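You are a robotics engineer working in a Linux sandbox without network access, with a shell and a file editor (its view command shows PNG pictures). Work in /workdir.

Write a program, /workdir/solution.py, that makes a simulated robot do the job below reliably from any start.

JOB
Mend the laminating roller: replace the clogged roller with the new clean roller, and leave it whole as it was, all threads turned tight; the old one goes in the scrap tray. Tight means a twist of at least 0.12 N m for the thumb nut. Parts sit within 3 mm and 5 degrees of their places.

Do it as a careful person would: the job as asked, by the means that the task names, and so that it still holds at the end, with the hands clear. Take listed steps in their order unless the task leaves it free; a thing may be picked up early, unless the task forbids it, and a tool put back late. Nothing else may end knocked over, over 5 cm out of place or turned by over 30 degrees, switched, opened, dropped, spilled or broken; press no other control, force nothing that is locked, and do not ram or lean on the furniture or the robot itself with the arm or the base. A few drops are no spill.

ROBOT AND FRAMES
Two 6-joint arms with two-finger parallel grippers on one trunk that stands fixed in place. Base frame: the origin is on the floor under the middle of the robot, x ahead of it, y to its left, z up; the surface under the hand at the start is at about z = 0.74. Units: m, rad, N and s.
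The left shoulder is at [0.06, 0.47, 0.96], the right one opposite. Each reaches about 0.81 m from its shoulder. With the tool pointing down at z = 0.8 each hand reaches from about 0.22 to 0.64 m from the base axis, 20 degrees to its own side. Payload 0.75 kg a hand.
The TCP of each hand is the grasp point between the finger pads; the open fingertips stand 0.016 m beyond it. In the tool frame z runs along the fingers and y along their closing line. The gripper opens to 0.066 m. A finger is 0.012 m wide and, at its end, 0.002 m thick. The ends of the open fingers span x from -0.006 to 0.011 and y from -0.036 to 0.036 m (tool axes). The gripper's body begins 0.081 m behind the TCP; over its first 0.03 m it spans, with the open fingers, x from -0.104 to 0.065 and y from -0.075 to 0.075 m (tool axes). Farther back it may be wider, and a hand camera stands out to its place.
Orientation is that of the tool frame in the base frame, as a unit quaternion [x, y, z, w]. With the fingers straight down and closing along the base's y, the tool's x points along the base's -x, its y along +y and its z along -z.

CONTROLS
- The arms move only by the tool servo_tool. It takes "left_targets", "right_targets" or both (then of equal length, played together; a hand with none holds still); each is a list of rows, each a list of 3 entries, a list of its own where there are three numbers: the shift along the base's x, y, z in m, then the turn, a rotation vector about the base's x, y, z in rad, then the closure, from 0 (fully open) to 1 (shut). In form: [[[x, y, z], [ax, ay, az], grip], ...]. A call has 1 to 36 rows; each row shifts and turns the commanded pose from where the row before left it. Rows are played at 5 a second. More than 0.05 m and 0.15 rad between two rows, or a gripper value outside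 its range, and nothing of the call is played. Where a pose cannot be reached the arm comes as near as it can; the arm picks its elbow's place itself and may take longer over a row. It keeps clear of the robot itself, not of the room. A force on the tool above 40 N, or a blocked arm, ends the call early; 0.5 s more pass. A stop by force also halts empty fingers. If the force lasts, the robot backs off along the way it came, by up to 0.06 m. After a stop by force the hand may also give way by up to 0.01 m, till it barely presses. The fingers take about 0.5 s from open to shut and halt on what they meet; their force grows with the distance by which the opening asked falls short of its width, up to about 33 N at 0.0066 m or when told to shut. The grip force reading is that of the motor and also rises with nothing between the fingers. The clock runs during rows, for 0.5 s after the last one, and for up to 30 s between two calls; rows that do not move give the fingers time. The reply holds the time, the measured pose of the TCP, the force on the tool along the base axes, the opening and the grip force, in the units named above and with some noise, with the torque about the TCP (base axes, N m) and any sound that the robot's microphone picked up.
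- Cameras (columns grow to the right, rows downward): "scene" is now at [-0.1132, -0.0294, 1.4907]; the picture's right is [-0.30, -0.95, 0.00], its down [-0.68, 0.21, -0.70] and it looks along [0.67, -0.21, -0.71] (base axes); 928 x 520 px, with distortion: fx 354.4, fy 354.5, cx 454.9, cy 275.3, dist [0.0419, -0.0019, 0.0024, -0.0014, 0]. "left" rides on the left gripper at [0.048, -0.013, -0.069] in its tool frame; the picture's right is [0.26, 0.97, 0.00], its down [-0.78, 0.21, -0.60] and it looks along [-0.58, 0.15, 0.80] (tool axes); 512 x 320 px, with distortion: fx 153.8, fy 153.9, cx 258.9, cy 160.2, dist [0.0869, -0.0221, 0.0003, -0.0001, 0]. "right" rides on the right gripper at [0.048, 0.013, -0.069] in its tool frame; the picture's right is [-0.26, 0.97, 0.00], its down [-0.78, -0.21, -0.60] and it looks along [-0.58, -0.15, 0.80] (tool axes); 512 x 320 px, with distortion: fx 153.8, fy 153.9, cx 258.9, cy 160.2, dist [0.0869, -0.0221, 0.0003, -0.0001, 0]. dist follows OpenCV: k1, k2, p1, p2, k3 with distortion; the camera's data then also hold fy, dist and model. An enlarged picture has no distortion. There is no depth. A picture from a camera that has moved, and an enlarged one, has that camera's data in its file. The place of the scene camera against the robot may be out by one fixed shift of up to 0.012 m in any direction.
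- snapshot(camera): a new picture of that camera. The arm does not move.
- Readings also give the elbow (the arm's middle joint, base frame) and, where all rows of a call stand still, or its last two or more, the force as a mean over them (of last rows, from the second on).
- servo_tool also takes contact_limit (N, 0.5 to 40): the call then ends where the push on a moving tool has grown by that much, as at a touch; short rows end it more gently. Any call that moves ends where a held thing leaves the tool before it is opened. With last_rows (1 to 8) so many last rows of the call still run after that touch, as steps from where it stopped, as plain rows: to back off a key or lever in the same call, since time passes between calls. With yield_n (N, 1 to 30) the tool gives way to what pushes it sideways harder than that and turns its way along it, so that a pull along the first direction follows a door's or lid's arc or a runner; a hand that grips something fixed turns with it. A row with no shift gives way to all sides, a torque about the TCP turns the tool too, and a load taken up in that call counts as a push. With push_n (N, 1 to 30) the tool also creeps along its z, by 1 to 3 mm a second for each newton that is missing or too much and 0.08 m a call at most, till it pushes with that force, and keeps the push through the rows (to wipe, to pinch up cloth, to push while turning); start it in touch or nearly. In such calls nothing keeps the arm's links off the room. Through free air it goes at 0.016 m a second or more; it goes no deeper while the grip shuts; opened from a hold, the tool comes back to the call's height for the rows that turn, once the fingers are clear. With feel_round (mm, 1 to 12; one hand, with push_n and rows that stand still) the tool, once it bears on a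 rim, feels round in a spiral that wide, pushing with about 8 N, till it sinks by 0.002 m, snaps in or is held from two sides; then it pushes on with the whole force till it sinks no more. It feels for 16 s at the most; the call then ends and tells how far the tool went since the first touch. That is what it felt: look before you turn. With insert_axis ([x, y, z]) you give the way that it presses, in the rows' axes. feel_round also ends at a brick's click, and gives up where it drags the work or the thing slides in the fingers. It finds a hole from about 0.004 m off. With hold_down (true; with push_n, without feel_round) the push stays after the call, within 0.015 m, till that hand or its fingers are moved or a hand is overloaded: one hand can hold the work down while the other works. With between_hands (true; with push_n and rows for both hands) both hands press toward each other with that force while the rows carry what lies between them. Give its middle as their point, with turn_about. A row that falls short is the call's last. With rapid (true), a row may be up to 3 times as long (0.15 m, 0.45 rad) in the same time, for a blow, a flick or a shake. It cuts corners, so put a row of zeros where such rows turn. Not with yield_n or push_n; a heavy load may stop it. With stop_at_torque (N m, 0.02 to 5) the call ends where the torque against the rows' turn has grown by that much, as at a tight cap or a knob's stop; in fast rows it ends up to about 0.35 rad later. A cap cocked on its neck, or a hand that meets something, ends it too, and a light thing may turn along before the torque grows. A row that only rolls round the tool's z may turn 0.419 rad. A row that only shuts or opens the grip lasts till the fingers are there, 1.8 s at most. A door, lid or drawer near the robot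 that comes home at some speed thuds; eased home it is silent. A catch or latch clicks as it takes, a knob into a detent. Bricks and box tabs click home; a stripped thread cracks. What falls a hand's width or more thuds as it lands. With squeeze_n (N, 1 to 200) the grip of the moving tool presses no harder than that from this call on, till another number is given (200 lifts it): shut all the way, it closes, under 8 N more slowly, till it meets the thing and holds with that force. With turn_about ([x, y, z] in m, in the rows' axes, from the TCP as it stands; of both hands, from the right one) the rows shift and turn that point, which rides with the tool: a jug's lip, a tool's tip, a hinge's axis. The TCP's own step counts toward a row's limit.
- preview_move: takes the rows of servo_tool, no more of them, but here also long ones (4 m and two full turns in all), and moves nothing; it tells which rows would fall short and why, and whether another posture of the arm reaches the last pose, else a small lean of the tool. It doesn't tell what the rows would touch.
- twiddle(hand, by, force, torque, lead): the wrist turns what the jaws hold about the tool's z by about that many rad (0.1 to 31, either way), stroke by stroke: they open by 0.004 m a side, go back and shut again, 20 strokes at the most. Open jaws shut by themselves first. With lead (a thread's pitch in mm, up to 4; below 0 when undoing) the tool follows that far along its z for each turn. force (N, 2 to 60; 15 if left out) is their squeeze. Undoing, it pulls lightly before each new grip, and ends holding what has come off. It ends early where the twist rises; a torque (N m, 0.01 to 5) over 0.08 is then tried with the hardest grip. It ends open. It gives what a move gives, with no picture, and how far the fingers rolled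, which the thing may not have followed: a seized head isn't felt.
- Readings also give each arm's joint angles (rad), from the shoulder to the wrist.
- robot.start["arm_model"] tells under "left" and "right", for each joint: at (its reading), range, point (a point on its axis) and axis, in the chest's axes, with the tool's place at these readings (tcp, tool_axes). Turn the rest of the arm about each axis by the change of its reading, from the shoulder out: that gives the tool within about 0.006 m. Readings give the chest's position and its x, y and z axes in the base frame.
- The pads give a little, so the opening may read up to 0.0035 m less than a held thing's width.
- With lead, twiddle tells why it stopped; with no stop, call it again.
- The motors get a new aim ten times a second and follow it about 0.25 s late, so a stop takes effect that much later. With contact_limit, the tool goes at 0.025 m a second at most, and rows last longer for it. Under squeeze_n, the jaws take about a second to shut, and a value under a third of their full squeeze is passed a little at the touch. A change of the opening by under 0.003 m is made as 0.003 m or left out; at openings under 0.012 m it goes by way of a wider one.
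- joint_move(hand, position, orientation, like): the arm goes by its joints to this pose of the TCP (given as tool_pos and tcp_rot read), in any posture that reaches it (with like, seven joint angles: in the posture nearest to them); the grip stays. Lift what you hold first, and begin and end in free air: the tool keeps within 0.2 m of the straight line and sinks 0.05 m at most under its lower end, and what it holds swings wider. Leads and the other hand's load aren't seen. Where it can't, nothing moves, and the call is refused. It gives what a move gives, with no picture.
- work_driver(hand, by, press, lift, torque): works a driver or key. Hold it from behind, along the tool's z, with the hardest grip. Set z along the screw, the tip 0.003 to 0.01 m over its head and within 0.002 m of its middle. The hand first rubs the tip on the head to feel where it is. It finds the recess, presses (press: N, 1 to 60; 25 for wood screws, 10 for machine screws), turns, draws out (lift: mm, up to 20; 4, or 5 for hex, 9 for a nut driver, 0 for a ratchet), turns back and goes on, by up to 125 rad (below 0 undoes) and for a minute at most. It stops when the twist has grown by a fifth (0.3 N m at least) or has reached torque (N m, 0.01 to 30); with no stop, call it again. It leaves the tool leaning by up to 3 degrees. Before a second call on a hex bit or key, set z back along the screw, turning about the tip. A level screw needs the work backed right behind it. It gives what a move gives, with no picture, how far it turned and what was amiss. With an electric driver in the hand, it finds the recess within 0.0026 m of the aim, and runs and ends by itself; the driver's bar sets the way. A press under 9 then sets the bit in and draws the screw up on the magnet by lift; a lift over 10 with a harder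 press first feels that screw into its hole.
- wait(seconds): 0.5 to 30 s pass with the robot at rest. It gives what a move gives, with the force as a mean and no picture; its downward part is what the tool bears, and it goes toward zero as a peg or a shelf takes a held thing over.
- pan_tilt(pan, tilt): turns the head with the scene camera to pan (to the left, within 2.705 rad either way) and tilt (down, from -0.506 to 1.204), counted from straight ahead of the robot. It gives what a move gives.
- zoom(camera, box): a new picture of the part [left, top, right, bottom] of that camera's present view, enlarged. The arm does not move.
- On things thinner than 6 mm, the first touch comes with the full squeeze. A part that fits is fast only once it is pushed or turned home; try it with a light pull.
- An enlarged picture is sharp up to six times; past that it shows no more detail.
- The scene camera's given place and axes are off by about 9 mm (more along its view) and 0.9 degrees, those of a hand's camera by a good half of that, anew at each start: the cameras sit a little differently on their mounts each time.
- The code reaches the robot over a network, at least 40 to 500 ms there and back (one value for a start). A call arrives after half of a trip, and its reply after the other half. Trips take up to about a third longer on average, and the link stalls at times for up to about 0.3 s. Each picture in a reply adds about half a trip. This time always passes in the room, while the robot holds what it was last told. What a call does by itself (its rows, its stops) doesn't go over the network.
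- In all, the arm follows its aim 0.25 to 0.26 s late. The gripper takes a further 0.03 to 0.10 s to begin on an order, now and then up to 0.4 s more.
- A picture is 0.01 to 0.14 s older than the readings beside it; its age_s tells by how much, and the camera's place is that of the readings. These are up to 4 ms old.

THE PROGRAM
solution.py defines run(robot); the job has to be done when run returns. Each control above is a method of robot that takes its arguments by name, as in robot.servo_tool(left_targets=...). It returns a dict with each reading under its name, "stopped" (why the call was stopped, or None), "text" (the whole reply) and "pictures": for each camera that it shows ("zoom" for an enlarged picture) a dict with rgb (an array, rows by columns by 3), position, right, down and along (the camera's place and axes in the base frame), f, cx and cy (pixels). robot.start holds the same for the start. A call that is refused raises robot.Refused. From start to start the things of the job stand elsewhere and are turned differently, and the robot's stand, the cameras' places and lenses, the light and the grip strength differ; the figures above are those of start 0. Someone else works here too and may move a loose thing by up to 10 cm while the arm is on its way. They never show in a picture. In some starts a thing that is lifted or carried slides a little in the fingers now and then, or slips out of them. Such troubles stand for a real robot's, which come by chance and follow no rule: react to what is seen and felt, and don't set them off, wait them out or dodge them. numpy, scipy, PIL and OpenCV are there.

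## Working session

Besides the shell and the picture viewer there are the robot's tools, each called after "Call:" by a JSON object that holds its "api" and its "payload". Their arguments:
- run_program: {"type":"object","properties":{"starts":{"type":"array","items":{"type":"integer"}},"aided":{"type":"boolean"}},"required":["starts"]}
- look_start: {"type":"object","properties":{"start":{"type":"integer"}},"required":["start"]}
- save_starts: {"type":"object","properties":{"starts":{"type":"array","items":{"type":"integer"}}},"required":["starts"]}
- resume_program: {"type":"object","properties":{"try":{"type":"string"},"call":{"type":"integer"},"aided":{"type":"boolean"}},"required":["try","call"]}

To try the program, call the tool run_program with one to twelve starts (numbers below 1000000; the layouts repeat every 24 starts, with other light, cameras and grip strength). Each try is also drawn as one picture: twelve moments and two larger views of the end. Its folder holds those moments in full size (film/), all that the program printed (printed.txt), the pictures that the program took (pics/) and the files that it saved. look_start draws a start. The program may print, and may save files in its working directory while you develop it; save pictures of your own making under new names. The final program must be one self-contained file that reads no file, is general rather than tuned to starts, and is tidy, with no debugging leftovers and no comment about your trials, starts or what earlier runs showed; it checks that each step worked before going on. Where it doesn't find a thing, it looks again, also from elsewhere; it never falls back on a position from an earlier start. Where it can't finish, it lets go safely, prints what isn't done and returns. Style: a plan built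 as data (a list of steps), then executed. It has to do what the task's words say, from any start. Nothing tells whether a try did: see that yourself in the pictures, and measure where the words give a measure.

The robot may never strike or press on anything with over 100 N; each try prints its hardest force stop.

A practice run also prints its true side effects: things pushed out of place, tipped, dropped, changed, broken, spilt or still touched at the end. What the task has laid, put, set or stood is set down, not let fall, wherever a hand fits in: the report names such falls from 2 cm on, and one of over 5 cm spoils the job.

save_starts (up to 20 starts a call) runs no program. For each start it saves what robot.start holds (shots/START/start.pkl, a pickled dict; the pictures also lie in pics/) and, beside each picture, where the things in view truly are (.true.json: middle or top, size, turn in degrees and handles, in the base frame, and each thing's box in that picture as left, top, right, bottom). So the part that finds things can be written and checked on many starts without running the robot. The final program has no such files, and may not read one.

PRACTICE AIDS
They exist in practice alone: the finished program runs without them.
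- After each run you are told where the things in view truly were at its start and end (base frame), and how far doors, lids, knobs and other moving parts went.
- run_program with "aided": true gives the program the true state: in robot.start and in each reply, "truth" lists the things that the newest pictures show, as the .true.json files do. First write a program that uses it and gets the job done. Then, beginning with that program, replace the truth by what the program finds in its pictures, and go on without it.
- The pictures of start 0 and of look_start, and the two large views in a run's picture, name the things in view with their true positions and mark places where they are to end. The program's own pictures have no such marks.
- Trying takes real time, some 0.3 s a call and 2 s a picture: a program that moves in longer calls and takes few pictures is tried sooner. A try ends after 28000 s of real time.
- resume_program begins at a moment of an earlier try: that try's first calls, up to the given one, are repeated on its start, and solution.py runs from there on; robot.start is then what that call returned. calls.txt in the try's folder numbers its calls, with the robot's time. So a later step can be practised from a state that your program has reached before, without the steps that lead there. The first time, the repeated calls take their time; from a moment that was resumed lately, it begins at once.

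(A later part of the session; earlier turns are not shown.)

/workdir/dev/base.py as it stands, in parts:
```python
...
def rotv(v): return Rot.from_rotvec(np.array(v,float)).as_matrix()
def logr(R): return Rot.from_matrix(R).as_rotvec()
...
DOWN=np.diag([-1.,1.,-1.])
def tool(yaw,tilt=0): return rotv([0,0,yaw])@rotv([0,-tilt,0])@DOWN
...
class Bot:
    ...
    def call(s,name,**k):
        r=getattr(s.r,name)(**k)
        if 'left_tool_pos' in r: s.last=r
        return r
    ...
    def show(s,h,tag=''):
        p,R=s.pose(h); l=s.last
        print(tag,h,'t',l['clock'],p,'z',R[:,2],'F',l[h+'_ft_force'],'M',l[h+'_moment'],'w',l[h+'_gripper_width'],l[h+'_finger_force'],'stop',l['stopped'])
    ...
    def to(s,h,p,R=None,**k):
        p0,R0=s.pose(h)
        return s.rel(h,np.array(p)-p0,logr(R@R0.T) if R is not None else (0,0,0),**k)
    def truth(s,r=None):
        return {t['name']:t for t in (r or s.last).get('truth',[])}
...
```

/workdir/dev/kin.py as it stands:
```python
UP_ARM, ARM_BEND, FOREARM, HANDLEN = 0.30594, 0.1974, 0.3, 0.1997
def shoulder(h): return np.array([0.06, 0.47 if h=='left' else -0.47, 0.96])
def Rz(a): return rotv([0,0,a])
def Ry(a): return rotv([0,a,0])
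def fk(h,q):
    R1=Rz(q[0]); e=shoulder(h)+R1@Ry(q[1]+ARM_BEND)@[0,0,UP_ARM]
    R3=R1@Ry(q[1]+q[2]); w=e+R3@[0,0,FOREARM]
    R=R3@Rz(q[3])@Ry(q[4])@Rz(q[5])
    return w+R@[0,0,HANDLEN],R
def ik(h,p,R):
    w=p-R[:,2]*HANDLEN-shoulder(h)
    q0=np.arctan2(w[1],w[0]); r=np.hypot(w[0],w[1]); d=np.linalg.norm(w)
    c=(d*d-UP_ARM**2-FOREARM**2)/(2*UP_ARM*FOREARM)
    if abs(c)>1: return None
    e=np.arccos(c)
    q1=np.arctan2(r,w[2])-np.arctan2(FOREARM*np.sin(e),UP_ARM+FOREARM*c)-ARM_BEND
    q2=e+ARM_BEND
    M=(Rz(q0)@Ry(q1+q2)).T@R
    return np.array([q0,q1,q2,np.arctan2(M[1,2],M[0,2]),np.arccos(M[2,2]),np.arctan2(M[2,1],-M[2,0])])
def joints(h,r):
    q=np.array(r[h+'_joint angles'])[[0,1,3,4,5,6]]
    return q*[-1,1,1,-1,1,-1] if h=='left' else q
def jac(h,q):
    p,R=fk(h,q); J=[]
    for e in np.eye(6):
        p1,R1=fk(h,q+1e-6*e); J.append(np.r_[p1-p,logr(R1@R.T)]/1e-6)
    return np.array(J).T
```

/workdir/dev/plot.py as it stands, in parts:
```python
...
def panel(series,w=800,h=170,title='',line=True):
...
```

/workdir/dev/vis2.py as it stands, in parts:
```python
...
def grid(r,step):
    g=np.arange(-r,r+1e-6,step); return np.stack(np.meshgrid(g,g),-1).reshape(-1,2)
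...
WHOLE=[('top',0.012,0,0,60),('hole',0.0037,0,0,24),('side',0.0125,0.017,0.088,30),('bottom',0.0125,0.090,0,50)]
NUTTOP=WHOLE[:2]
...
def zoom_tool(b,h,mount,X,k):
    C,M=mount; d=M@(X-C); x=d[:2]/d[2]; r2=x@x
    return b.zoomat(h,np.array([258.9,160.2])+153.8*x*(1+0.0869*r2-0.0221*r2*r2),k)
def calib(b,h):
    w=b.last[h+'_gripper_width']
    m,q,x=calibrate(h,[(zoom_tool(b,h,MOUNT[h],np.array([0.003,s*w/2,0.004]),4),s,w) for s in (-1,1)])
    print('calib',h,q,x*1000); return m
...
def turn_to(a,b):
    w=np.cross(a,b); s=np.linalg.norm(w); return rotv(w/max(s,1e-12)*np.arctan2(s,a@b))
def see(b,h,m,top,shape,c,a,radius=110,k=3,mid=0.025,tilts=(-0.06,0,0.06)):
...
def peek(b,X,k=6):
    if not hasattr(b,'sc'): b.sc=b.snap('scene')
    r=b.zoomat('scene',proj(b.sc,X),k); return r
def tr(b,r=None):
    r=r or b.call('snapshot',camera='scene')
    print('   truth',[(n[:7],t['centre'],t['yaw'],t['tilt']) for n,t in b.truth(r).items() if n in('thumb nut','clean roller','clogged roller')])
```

View /tmp/p.png

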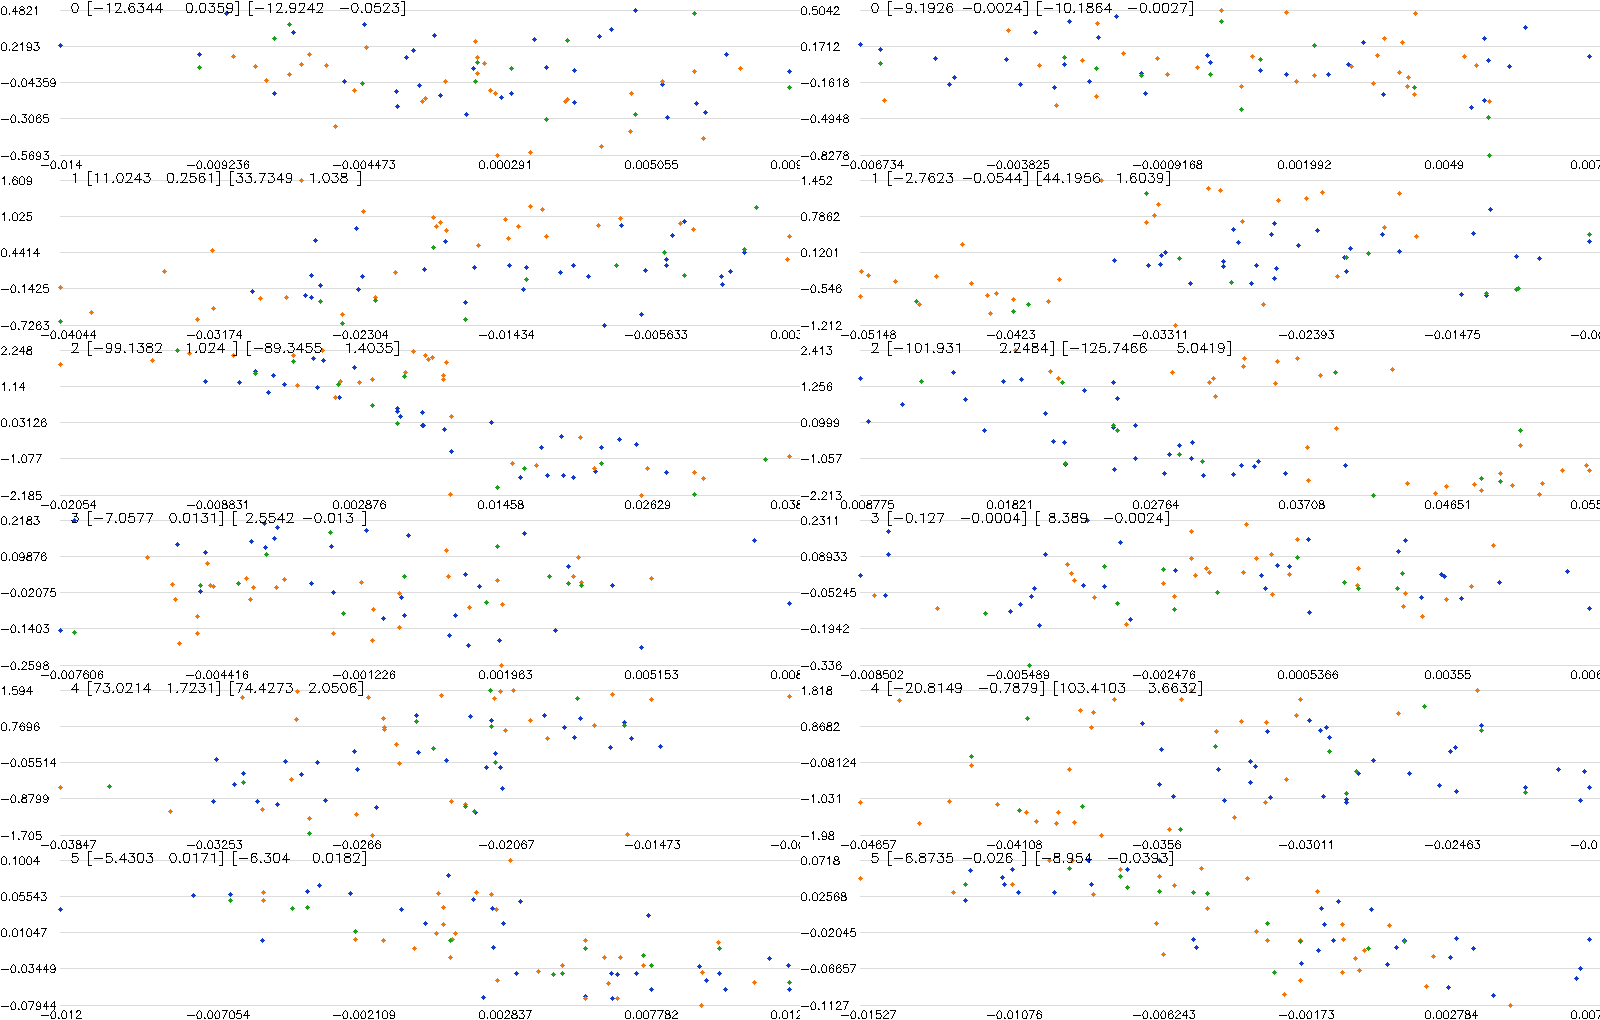

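```bash
cd /workdir
cat > dev/arm.py <<'EOF'
PLAY=np.array([0.0048,0.015,0.0095,0.0028,0.0032,0.0045])
def blend(A,B,t): return A[0]+(B[0]-A[0])*t, rotv(logr(B[1]@A[1].T)*t)@A[1]
class Arm:
    def __init__(s,b,h):
        s.b,s.h=b,h; s.grip=0.; s.sag=np.array([0,0.015,0,0,0.02,0]); s.aim=None
    def pose(s): return s.b.pose(s.h)
    def q(s): return ik(s.h,*s.pose())
    def sync(s,p,R):
        r=s.b.call('joint_move',hand=s.h,position=list(map(float,p)),orientation=Rot.from_matrix(R).as_quat().tolist())
        s.aim=(np.array(p,float),R); s.sag=s.q()-ik(s.h,*s.aim); print('sync',s.sag*1000,r['stopped'])
    def play(s,poses,**k):
        rows=[]
        for p,R in poses:
            rows.append([(p-s.aim[0]).tolist(),logr(R@s.aim[1].T).tolist(),s.grip]); s.aim=(p,R)
        for i in range(0,len(rows),36):
            r=s.b.call('servo_tool',**{s.h+'_targets':rows[i:i+36]},**k)
            if r['stopped']: print('STOPPED',r['stopped']); break
        return r
    def jplay(s,Q,**k): return s.play([fk(s.h,q) for q in Q],**k)
    def move(s,p,R,step=0.02,learn=True):
        q0=ik(s.h,*s.aim); A=fk(s.h,q0+s.sag); B=(np.array(p,float),R)
        n=int(max(np.linalg.norm(B[0]-A[0])/step,np.linalg.norm(logr(B[1]@A[1].T))/0.085))+2
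        t=np.arange(1,n+1)/n; t=t-0.4*np.sin(2*np.pi*t)/(2*np.pi)
        Q=np.array([q0]+[ik(s.h,*blend(A,B,x))-s.sag for x in t])
        ff=np.clip(np.diff(Q,axis=0)/0.0005,-1,1)*PLAY
        s.jplay(list(Q[1:]+ff)+[Q[-1]+ff[-1]]*2+[Q[-1]])
        if learn: s.sag=s.q()-Q[-1]
    def settle(s,p,R,tol=0.0006,ztol=0.001,tries=6):
        goal=ik(s.h,p,R); S=np.array([1,-1,1,1,1,1])*PLAY; log=[]
        for i in range(tries):
            p0,R0=s.pose(); e=p0-p; log.append((e*1000).round(1).tolist())
            if np.linalg.norm(e[:2])<tol and abs(e[2])<ztol and np.linalg.norm(logr(R@R0.T))<0.012: break
            qa=ik(s.h,*s.aim)
            if abs(e[2])<ztol and np.linalg.norm(e[:2])<0.002 and np.linalg.norm(logr(R@R0.T))<0.012:
                J=jac(s.h,s.q()); d=np.zeros(6); d[3:5]=np.linalg.lstsq(J[:3,3:5],-e,rcond=None)[0]
                W=S*[0,0,0,1,1,0]; log.append('w')
                s.jplay([qa+d+a*W for a in (-3.5,-3.5,-1,1,1,1,0)]); s.sag=s.q()-qa-d
            else:
                q=goal-s.sag
                s.jplay([q+a*S for a in (-3,-3,-3,-1.5,0,1,1,1,0)]); s.sag=s.q()-q
        print('settle',log,(s.pose()[0]-p)*1000)
    def jaws(s,g,**k):
        s.grip=g; return s.play([s.aim]*4,**k)
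    def roll(s,by,rise=0,step=0.4,**k):
        n=int(abs(by)/step)+1; p,R=s.aim
        return s.play([(p-R[:,2]*rise*t,R@Rz(by*t)) for t in np.arange(1,n+1)/n],**k)
    def push(s,d,hold=2):
        p,R=s.aim; return s.play([(p+np.array(d)*t,R) for t in (0.33,0.66,1)+(1,)*hold])
EOF
cat > dev/e6.py <<'EOF'
def run(robot):
    b=Bot(robot); out=[]; np.set_printoptions(precision=2)
    N=np.array(b.truth()['thumb nut']['centre'])+[0,0,0.007]; N0=N
    h='left' if N[1]>0 else 'right'; o='right' if h=='left' else 'left'; sg=1 if h=='left' else -1
    b.to(o,[0.28,-0.28*sg,1.1]); b.call('pan_tilt',pan=0,tilt=0.85)
    d=N-shoulder(h); yaw=np.arctan2(d[1],d[0]); A=Arm(b,h)
    A.sync(b.pose(h)[0],DOWN)
    A.move([N[0],N[1],0.91],tool(yaw))
    m=calib(b,h); a=np.array([0,0,1.])
    for up in (0.03,0.02,0.005):
        R=turn_to(np.array([0,0,1.]),a)@tool(yaw)
        A.move(N+a*up,R); A.settle(N+a*up,R)
        N,a=see(b,h,m,NUTTOP,WHOLE,N,a)
    np.set_printoptions(precision=4)
    b.show(h); print(A.sag)
    A.roll(2.6); b.show(h,'wound')
    for i in range(14):
        A.jaws(1,squeeze_n=20); b.show(h,'shut')
        if i==0:
            for k in range(4): A.roll(-0.05); b.show(h,'break')
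            A.roll(-5.0); 
        else: A.roll(-5.2)
        b.show(h,'turned')
        z0=A.pose()[0][2]
        A.push([0,0,0.014]); b.show(h,'pull'); tr(b)
        if A.pose()[0][2]>z0+0.003: break
        A.push([0,0,-0.014+0.0008]); 
        A.jaws(0.45); b.show(h,'open')
        A.roll(5.2); b.show(h,'wound')
    peek(b,N0)
    zoom_tool(b,h,m,np.array([0,0,0.02]),3)
    pickle.dump((h,m,N,a,R,A.aim,A.sag,N0,yaw),open('state.pkl','wb'))
EOF
cat dev/base.py dev/kin.py dev/vis.py dev/vis2.py dev/arm.py dev/e6.py > solution.py
```

```text
(no output)
```

Call:
{"api": "run_program", "payload": {"starts": [1], "aided": true}}

```text
start 1: the program ran to its end; ended at 62 s after 39 calls; force stops 0; side effects: none; picture: runs/012_start1/film.png
truly, at the start (base frame, m): clean roller middle [0.544, 0.01, 0.777], turned 169.0 degrees; thumb nut middle [0.425, -0.03, 0.853], turned -90.0 degrees; clogged roller middle [0.425, -0.03, 0.807], turned -90.0 degrees; scrap top [0.35, 0.09, 0.744], turned -90.0 degrees; scrap tray middle [0.35, 0.09, 0.756], turned -90.0 degrees; roller stand middle [0.515, 0.09, 0.755], turned -90.0 degrees; roller leaflet middle [0.691, -0.135, 0.873], turned -94.0 degrees; silicone cup middle [0.305, -0.49, 0.77], turned -90.0 degrees; gasket middle [0.465, -0.455, 0.749], turned -90.0 degrees
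truly, at the end (base frame, m): clean roller middle [0.544, 0.01, 0.777], turned 169.0 degrees; thumb nut middle [0.425, -0.03, 0.853], turned -86.0 degrees; clogged roller middle [0.425, -0.03, 0.807], turned -90.0 degrees; scrap top [0.35, 0.09, 0.744], turned -90.0 degrees; scrap tray middle [0.35, 0.09, 0.756], turned -90.0 degrees; roller stand middle [0.515, 0.09, 0.755], turned -90.0 degrees; roller leaflet middle [0.691, -0.135, 0.873], turned -94.0 degrees
sync [-0.06 10.82  8.53 -0.11 -6.54 -4.05] None
calib right 0.9326923076923077 [-4.73  0.5  -2.85  1.28 -3.44 -0.82]
settle [[1.3, -0.3, -0.4], 'w', [0.0, -0.1, 2.3], [-0.9, 1.7, -5.0], [-0.7, -2.1, 0.1], [0.9, 0.7, -0.5], 'w', [-0.4, 0.4, 1.7]] [-0.3  0.3 -2.5]
see tool [ 1.08 -7.54 27.34] [ -2.21   2.01 -57.22] 0.86 0.93 world [429.83 -35.44 860.18] [-0.14  3.24 57.21]
settle [[0.0, 0.3, 3.0], [-0.1, -0.7, -3.7], [1.1, -0.9, 5.0], [-1.0, -0.7, -3.8], [0.2, 2.3, -2.1], [-0.1, 0.2, 2.2]] [-0.18 -1.19 -0.35]
see tool [-1.22  1.23 18.9 ] [  0.24  -0.17 -57.3 ] 0.88 0.93 world [429.43 -34.95 860.83] [-0.05  3.24 57.21]
settle [[-0.7, -1.4, 1.4], [0.3, 2.2, -0.4], [0.1, -0.7, 0.9], 'w', [0.2, 0.6, -0.2]] [ 0.18  0.56 -0.22]
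see tool [-0.32  0.15  5.11] [ -0.25   0.03 -57.3 ] 0.86 0.91 world [429.71 -34.02 860.48] [-0.1   3.14 57.21]
 right t 49.4 [ 0.4296 -0.0341  0.8656] z [ 0.0042 -0.0511 -0.9987] F [1.8, 1.2, -0.4] M [0.0, -0.09, -0.05] w 0.066 0.1 stop None
[ 0.0029  0.0178  0.0269 -0.0022 -0.0133  0.001 ]
wound right t 52.1 [ 0.4296 -0.0345  0.8683] z [-0.0009 -0.0538 -0.9986] F [-3.1, -3.7, -0.2] M [0.05, -0.02, 0.05] w 0.066 0.1 stop None
shut right t 54.9 [ 0.429  -0.0333  0.8672] z [ 0.0006 -0.0497 -0.9988] F [2.9, 3.9, 1.1] M [-0.02, 0.08, -0.03] w 0.0226 18.3 stop None
break right t 55.7 [ 0.4291 -0.033   0.8672] z [ 0.0002 -0.0481 -0.9988] F [-1.9, -1.7, 0.7] M [-0.03, -0.11, -0.29] w 0.0226 17.3 stop None
break right t 56.5 [ 0.4291 -0.0329  0.8672] z [-0.0015 -0.0481 -0.9988] F [2.9, 3.8, 3.8] M [-0.03, 0.14, -0.22] w 0.0226 19.5 stop None
break right t 57.4 [ 0.4289 -0.0328  0.8676] z [-0.0003 -0.0481 -0.9988] F [3.2, 4.5, 3.3] M [-0.06, 0.14, -0.23] w 0.0229 19.4 stop None
break right t 58.3 [ 0.4287 -0.0321  0.8677] z [-0.0004 -0.0495 -0.9988] F [3.1, 4.6, 3.3] M [-0.06, 0.11, -0.19] w 0.0229 19.2 stop None
STOPPED stopped in row 5 (right hand): the held thing left the tool; the commanded pose is now the measured one
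turned right t 60.0 [ 0.4128 -0.035   0.8687] z [-0.0395 -0.085  -0.9956] F [-7.3, -8.5, -0.3] M [-0.06, 0.05, 0.04] w 0.0 8.8 stop stopped in row 5 (right hand): the held thing left the tool; the commanded pose is now the measured one
pull right t 61.6 [ 0.4146 -0.0319  0.8816] z [-0.0319 -0.0729 -0.9968] F [-4.6, -4.1, -0.9] M [0.01, 0.01, 0.01] w 0.0 24.3 stop None
   truth [('clean r', [0.544, 0.01, 0.777], 169.0, 0), ('thumb n', [0.425, -0.03, 0.853], -86.0, 0), ('clogged', [0.425, -0.03, 0.807], -90.0, 0)]
```

```bash
cd /workdir; cat $(ls -d runs/*/ | tail -1)printed.txt | sed 's/ right t//; s/stop None//; s/  */ /g' | head -60
```

```text
sync [-0.06 10.82 8.53 -0.11 -6.54 -4.05] None
calib right 0.9326923076923077 [-4.73 0.5 -2.85 1.28 -3.44 -0.82]
settle [[1.3, -0.3, -0.4], 'w', [0.0, -0.1, 2.3], [-0.9, 1.7, -5.0], [-0.7, -2.1, 0.1], [0.9, 0.7, -0.5], 'w', [-0.4, 0.4, 1.7]] [-0.3 0.3 -2.5]
see tool [ 1.08 -7.54 27.34] [ -2.21 2.01 -57.22] 0.86 0.93 world [429.83 -35.44 860.18] [-0.14 3.24 57.21]
settle [[0.0, 0.3, 3.0], [-0.1, -0.7, -3.7], [1.1, -0.9, 5.0], [-1.0, -0.7, -3.8], [0.2, 2.3, -2.1], [-0.1, 0.2, 2.2]] [-0.18 -1.19 -0.35]
see tool [-1.22 1.23 18.9 ] [ 0.24 -0.17 -57.3 ] 0.88 0.93 world [429.43 -34.95 860.83] [-0.05 3.24 57.21]
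settle [[-0.7, -1.4, 1.4], [0.3, 2.2, -0.4], [0.1, -0.7, 0.9], 'w', [0.2, 0.6, -0.2]] [ 0.18 0.56 -0.22]
see tool [-0.32 0.15 5.11] [ -0.25 0.03 -57.3 ] 0.86 0.91 world [429.71 -34.02 860.48] [-0.1 3.14 57.21]
 49.4 [ 0.4296 -0.0341 0.8656] z [ 0.0042 -0.0511 -0.9987] F [1.8, 1.2, -0.4] M [0.0, -0.09, -0.05] w 0.066 0.1 
[ 0.0029 0.0178 0.0269 -0.0022 -0.0133 0.001 ]
wound 52.1 [ 0.4296 -0.0345 0.8683] z [-0.0009 -0.0538 -0.9986] F [-3.1, -3.7, -0.2] M [0.05, -0.02, 0.05] w 0.066 0.1 
shut 54.9 [ 0.429 -0.0333 0.8672] z [ 0.0006 -0.0497 -0.9988] F [2.9, 3.9, 1.1] M [-0.02, 0.08, -0.03] w 0.0226 18.3 
break 55.7 [ 0.4291 -0.033 0.8672] z [ 0.0002 -0.0481 -0.9988] F [-1.9, -1.7, 0.7] M [-0.03, -0.11, -0.29] w 0.0226 17.3 
break 56.5 [ 0.4291 -0.0329 0.8672] z [-0.0015 -0.0481 -0.9988] F [2.9, 3.8, 3.8] M [-0.03, 0.14, -0.22] w 0.0226 19.5 
break 57.4 [ 0.4289 -0.0328 0.8676] z [-0.0003 -0.0481 -0.9988] F [3.2, 4.5, 3.3] M [-0.06, 0.14, -0.23] w 0.0229 19.4 
break 58.3 [ 0.4287 -0.0321 0.8677] z [-0.0004 -0.0495 -0.9988] F [3.1, 4.6, 3.3] M [-0.06, 0.11, -0.19] w 0.0229 19.2 
STOPPED stopped in row 5 (right hand): the held thing left the tool; the commanded pose is now the measured one
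turned 60.0 [ 0.4128 -0.035 0.8687] z [-0.0395 -0.085 -0.9956] F [-7.3, -8.5, -0.3] M [-0.06, 0.05, 0.04] w 0.0 8.8 stop stopped in row 5 (right hand): the held thing left the tool; the commanded pose is now the measured one
pull 61.6 [ 0.4146 -0.0319 0.8816] z [-0.0319 -0.0729 -0.9968] F [-4.6, -4.1, -0.9] M [0.01, 0.01, 0.01] w 0.0 24.3 
 truth [('clean r', [0.544, 0.01, 0.777], 169.0, 0), ('thumb n', [0.425, -0.03, 0.853], -86.0, 0), ('clogged', [0.425, -0.03, 0.807], -90.0, 0)]
```

```bash
cd /workdir
cat > dev/e7.py <<'EOF'
def run(robot):
    b=Bot(robot); h='right'; log={}
    b.to('left',[0.3,0.3,1.1]); A=Arm(b,h); A.sync(b.pose(h)[0],DOWN)
    A.move(np.array([0.06,-0.47,0.92])+0.55*np.array([np.cos(.7),np.sin(.7),0]),tool(0.7))
    q0=ik(h,*A.aim)
    for j,st in ((0,0.0015),(1,0.003),(2,0.003),(4,0.0012)):
        L=[]
        for k in list(range(0,12))+list(range(12,-12,-1))+list(range(-12,6)):
            q=q0.copy(); q[j]+=k*st; A.jplay([q]); L.append((k*st,A.q()-q0,joints(h,b.last)-q0,A.pose()[0]))
        log[j]=L
    pickle.dump(log,open('log.pkl','wb'))
EOF
cat dev/base.py dev/kin.py dev/arm.py dev/e7.py > solution.py
```

```text
(no output)
```

Call:
{"api": "run_program", "payload": {"starts": [1,5,10], "aided": true}}

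```text
start 1: the program ran to its end; ended at 181 s after 219 calls; force stops 0; side effects: none; picture: runs/013_start1/film.png
truly, at the start (base frame, m): clean roller middle [0.544, 0.01, 0.777], turned 169.0 degrees; thumb nut middle [0.425, -0.03, 0.853], turned -90.0 degrees; clogged roller middle [0.425, -0.03, 0.807], turned -90.0 degrees; scrap top [0.35, 0.09, 0.744], turned -90.0 degrees; scrap tray middle [0.35, 0.09, 0.756], turned -90.0 degrees; roller stand middle [0.515, 0.09, 0.755], turned -90.0 degrees; roller leaflet middle [0.691, -0.135, 0.873], turned -94.0 degrees; silicone cup middle [0.305, -0.49, 0.77], turned -90.0 degrees; gasket middle [0.465, -0.455, 0.749], turned -90.0 degrees
truly, at the end (base frame, m): clean roller middle [0.544, 0.01, 0.777], turned 169.0 degrees; thumb nut middle [0.425, -0.03, 0.853], turned -90.0 degrees; clogged roller middle [0.425, -0.03, 0.807], turned -90.0 degrees; scrap top [0.35, 0.09, 0.744], turned -90.0 degrees; roller leaflet middle [0.691, -0.135, 0.873], turned -94.0 degrees; roller stand middle [0.515, 0.09, 0.755], turned -90.0 degrees; scrap tray middle [0.35, 0.09, 0.756], turned -90.0 degrees; gasket middle [0.465, -0.455, 0.749], turned -90.0 degrees; rag middle [0.569, 0.599, 0.963], its own corners [[0.404, 0.768, 0.964], [0.401, 0.445, 0.963], [0.724, 0.436, 0.964], [0.727, 0.76, 0.963]], 100% lying open; silicone cup middle [0.305, -0.49, 0.77], turned -90.0 degrees
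sync [ 0.5475 11.7619  6.5656  0.1845 -2.7084 -3.4755] None

start 5: the program ran to its end; ended at 187 s after 219 calls; force stops 0; side effects: none; picture: runs/013_start5/film.png
truly, at the start (base frame, m): clean roller middle [0.539, 0.0, 0.777], turned 158.0 degrees; thumb nut middle [0.425, -0.03, 0.853], turned -90.0 degrees; clogged roller middle [0.425, -0.03, 0.807], turned -90.0 degrees; scrap top [0.35, 0.09, 0.744], turned -90.0 degrees; scrap tray middle [0.35, 0.09, 0.756], turned -90.0 degrees; roller stand middle [0.515, 0.09, 0.755], turned -90.0 degrees
truly, at the end (base frame, m): clean roller middle [0.539, 0.0, 0.777], turned 158.0 degrees; thumb nut middle [0.425, -0.03, 0.853], turned -90.0 degrees; clogged roller middle [0.425, -0.03, 0.807], turned -90.0 degrees; scrap top [0.35, 0.09, 0.744], turned -90.0 degrees; roller leaflet middle [0.729, -0.06, 0.873], turned -90.0 degrees; roller stand middle [0.515, 0.09, 0.755], turned -90.0 degrees; scrap tray middle [0.35, 0.09, 0.756], turned -90.0 degrees; gasket middle [0.465, -0.455, 0.749], turned -90.0 degrees; rag middle [0.569, 0.599, 0.963], its own corners [[0.404, 0.768, 0.964], [0.401, 0.445, 0.963], [0.724, 0.436, 0.964], [0.727, 0.76, 0.963]], 100% lying open; silicone cup middle [0.305, -0.49, 0.77], turned -90.0 degrees
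sync [-0.2671 15.1691 -0.2175  0.1623  3.4863 -4.2344] None

start 10: the program ran to its end; ended at 182 s after 219 calls; force stops 0; side effects: none; picture: runs/013_start10/film.png
truly, at the start (base frame, m): clean roller middle [0.514, -0.145, 0.777], turned -137.0 degrees; thumb nut middle [0.425, -0.08, 0.853], turned -90.0 degrees; clogged roller middle [0.425, -0.08, 0.807], turned -90.0 degrees; scrap top [0.35, 0.04, 0.744], turned -90.0 degrees; scrap tray middle [0.35, 0.04, 0.756], turned -90.0 degrees; roller stand middle [0.515, 0.04, 0.755], turned -90.0 degrees; roller leaflet middle [0.696, -0.07, 0.873], turned -89.0 degrees
truly, at the end (base frame, m): clean roller middle [0.514, -0.145, 0.777], turned -137.0 degrees; thumb nut middle [0.425, -0.08, 0.853], turned -90.0 degrees; clogged roller middle [0.425, -0.08, 0.807], turned -90.0 degrees; scrap top [0.35, 0.04, 0.744], turned -90.0 degrees; roller stand middle [0.515, 0.04, 0.755], turned -90.0 degrees; roller leaflet middle [0.696, -0.07, 0.873], turned -89.0 degrees; scrap tray middle [0.35, 0.04, 0.756], turned -90.0 degrees; rag middle [0.569, 0.549, 0.963], its own corners [[0.403, 0.718, 0.964], [0.401, 0.395, 0.963], [0.724, 0.386, 0.964], [0.726, 0.71, 0.963]], 100% lying open; top tool chest drawer middle [0.469, 0.6, 0.872], slid to 0.0 (shut 0.0, open 0.375); gasket middle [0.465, -0.505, 0.749], turned -90.0 degrees
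truly, parts that move: top tool chest drawer slides from 0 (shut) to 375 (open) mm: 0 at the start, 0 to 0 on the way, 0 at the end
sync [ 1.5718 12.0861  6.0827 -1.5394 -1.0317 -0.6843] None
```

```bash
cd /workdir; cat > /tmp/a.py <<'EOF'
for f in 'base kin plot'.split(): exec(open(f'/workdir/dev/{f}.py').read())
P=[]
for j in (0,1,2,4):
  for s in (1,5,10):
    L=pickle.load(open(f'/workdir/runs/013_start{s}/log.pkl','rb'))[j]
    x=np.array([l[0] for l in L])*1000
    P.append(panel([(x,np.array([l[2][k] for l in L])*1000) for k in (j,)+((2,) if j==1 else (1,) if j==2 else ())],w=520,h=250,title=f'j{j} s{s}'))
grid(P,3,'/tmp/p.png')
EOF
python3 /tmp/a.py
```

```text
(no output)
```

View /tmp/p.png

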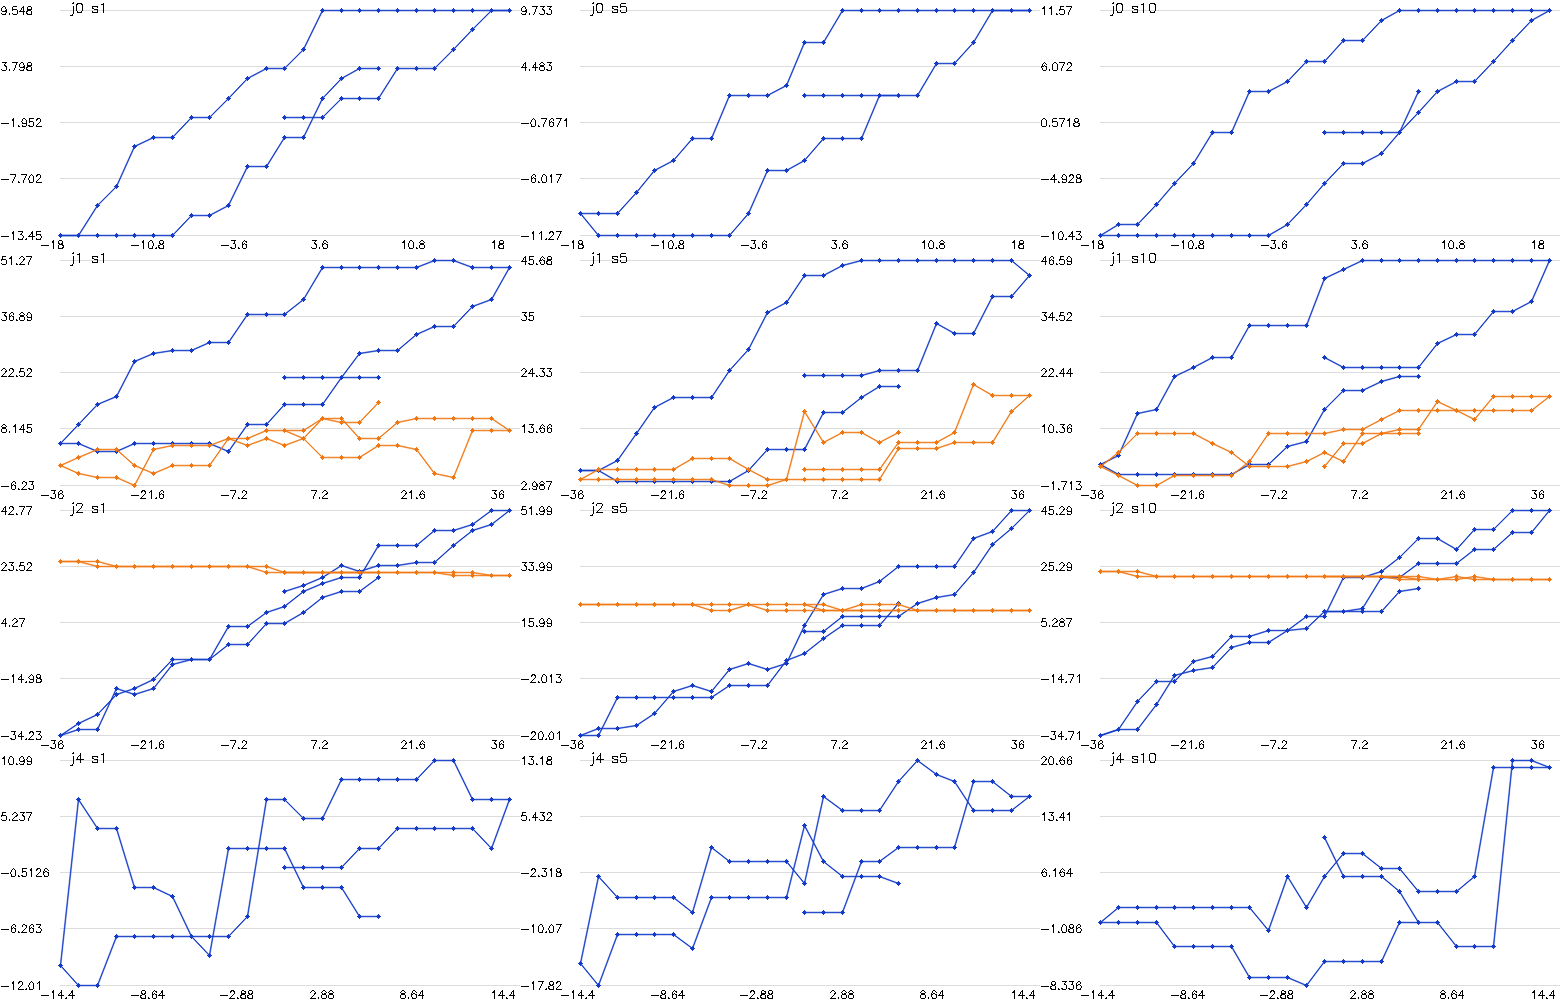

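```bash
cd /workdir; ls dev runs; cat dev/base.py dev/kin.py
```

```text
dev:
arm.py
base.py
e1.py
e2.py
e3.py
e4.py
e5.py
e6.py
e7.py
fitfinger.py
kin.py
plot.py
vis.py
vis2.py

runs:
002_start1
004_start1
005_start1
006_start1
007_start1
007_start5
008_start0
008_start1
008_start10
008_start11
008_start12
008_start2
008_start3
008_start4
008_start5
008_start6
008_start7
008_start9
009_start5
010_start1
010_start3
010_start7
011_start1
012_start1
013_start1
013_start10
013_start5
import numpy as np, pickle, cv2
from scipy.spatial.transform import Rotation as Rot
np.set_printoptions(precision=4, suppress=True, linewidth=200)
def rotv(v): return Rot.from_rotvec(np.array(v,float)).as_matrix()
def logr(R): return Rot.from_matrix(R).as_rotvec()
def unit(v): v=np.array(v,float); return v/np.linalg.norm(v)
DOWN=np.diag([-1.,1.,-1.])
def tool(yaw,tilt=0): return rotv([0,0,yaw])@rotv([0,-tilt,0])@DOWN
def proj(p, X):
    d = np.array(X)-p['position']
    x,y,z = d@p['right'], d@p['down'], d@p['along']
    return np.array([p['cx']+p['f']*x/z, p['cy']+p['f']*y/z])
class Bot:
    def __init__(s,robot):
        s.r=robot; s.last=robot.start; s.grip={'left':0.,'right':0.}; s.log=[]
    def call(s,name,**k):
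        r=getattr(s.r,name)(**k)
        if 'left_tool_pos' in r: s.last=r
        return r
    def pose(s,h): return np.array(s.last[h+'_tool_pos']), Rot.from_quat(s.last[h+'_tcp_rot']).as_matrix()
    def show(s,h,tag=''):
        p,R=s.pose(h); l=s.last
        print(tag,h,'t',l['clock'],p,'z',R[:,2],'F',l[h+'_ft_force'],'M',l[h+'_moment'],'w',l[h+'_gripper_width'],l[h+'_finger_force'],'stop',l['stopped'])
    def rel(s,h,d=(0,0,0),w=(0,0,0),grip=None,step=0.03,astep=0.12,n=None,hold=0,**k):
        if grip is not None: s.grip[h]=grip
        d=np.array(d,float); w=np.array(w,float)
        n=n or max(1,int(np.ceil(max(np.linalg.norm(d)/step,np.linalg.norm(w)/astep))))
        rows=[[(d/n).tolist(),(w/n).tolist(),s.grip[h]]]*n+[[[0,0,0],[0,0,0],s.grip[h]]]*hold
        for i in range(0,len(rows),36):
            r=s.call('servo_tool',**{h+'_targets':rows[i:i+36]},**k)
            if r['stopped']: break
        return r
    def to(s,h,p,R=None,**k):
        p0,R0=s.pose(h)
        return s.rel(h,np.array(p)-p0,logr(R@R0.T) if R is not None else (0,0,0),**k)
    def truth(s,r=None):
        return {t['name']:t for t in (r or s.last).get('truth',[])}
    def zoomat(s,cam,uv,k=6):
        W,H=(928,520) if cam=='scene' else (512,320)
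        w,h=W/k/2,H/k/2
        u=min(max(uv[0],w),W-w); v=min(max(uv[1],h),H-h)
        r=s.call('zoom',camera=cam,box=[int(u-w),int(v-h),int(u+w),int(v+h)])
        return r['pictures']['zoom']
    def snap(s,cam):
        return s.call('snapshot',camera=cam)['pictures'][cam]
UP_ARM, ARM_BEND, FOREARM, HANDLEN = 0.30594, 0.1974, 0.3, 0.1997
def shoulder(h): return np.array([0.06, 0.47 if h=='left' else -0.47, 0.96])
def Rz(a): return rotv([0,0,a])
def Ry(a): return rotv([0,a,0])
def fk(h,q):
    R1=Rz(q[0]); e=shoulder(h)+R1@Ry(q[1]+ARM_BEND)@[0,0,UP_ARM]
    R3=R1@Ry(q[1]+q[2]); w=e+R3@[0,0,FOREARM]
    R=R3@Rz(q[3])@Ry(q[4])@Rz(q[5])
    return w+R@[0,0,HANDLEN],R
def ik(h,p,R):
    w=p-R[:,2]*HANDLEN-shoulder(h)
    q0=np.arctan2(w[1],w[0]); r=np.hypot(w[0],w[1]); d=np.linalg.norm(w)
    c=(d*d-UP_ARM**2-FOREARM**2)/(2*UP_ARM*FOREARM)
    if abs(c)>1: return None
    e=np.arccos(c)
    q1=np.arctan2(r,w[2])-np.arctan2(FOREARM*np.sin(e),UP_ARM+FOREARM*c)-ARM_BEND
    q2=e+ARM_BEND
    M=(Rz(q0)@Ry(q1+q2)).T@R
    return np.array([q0,q1,q2,np.arctan2(M[1,2],M[0,2]),np.arccos(M[2,2]),np.arctan2(M[2,1],-M[2,0])])
def joints(h,r):
    q=np.array(r[h+'_joint angles'])[[0,1,3,4,5,6]]
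    return q*[-1,1,1,-1,1,-1] if h=='left' else q
def jac(h,q):
    p,R=fk(h,q); J=[]
    for e in np.eye(6):
        p1,R1=fk(h,q+1e-6*e); J.append(np.r_[p1-p,logr(R1@R.T)]/1e-6)
    return np.array(J).T
```

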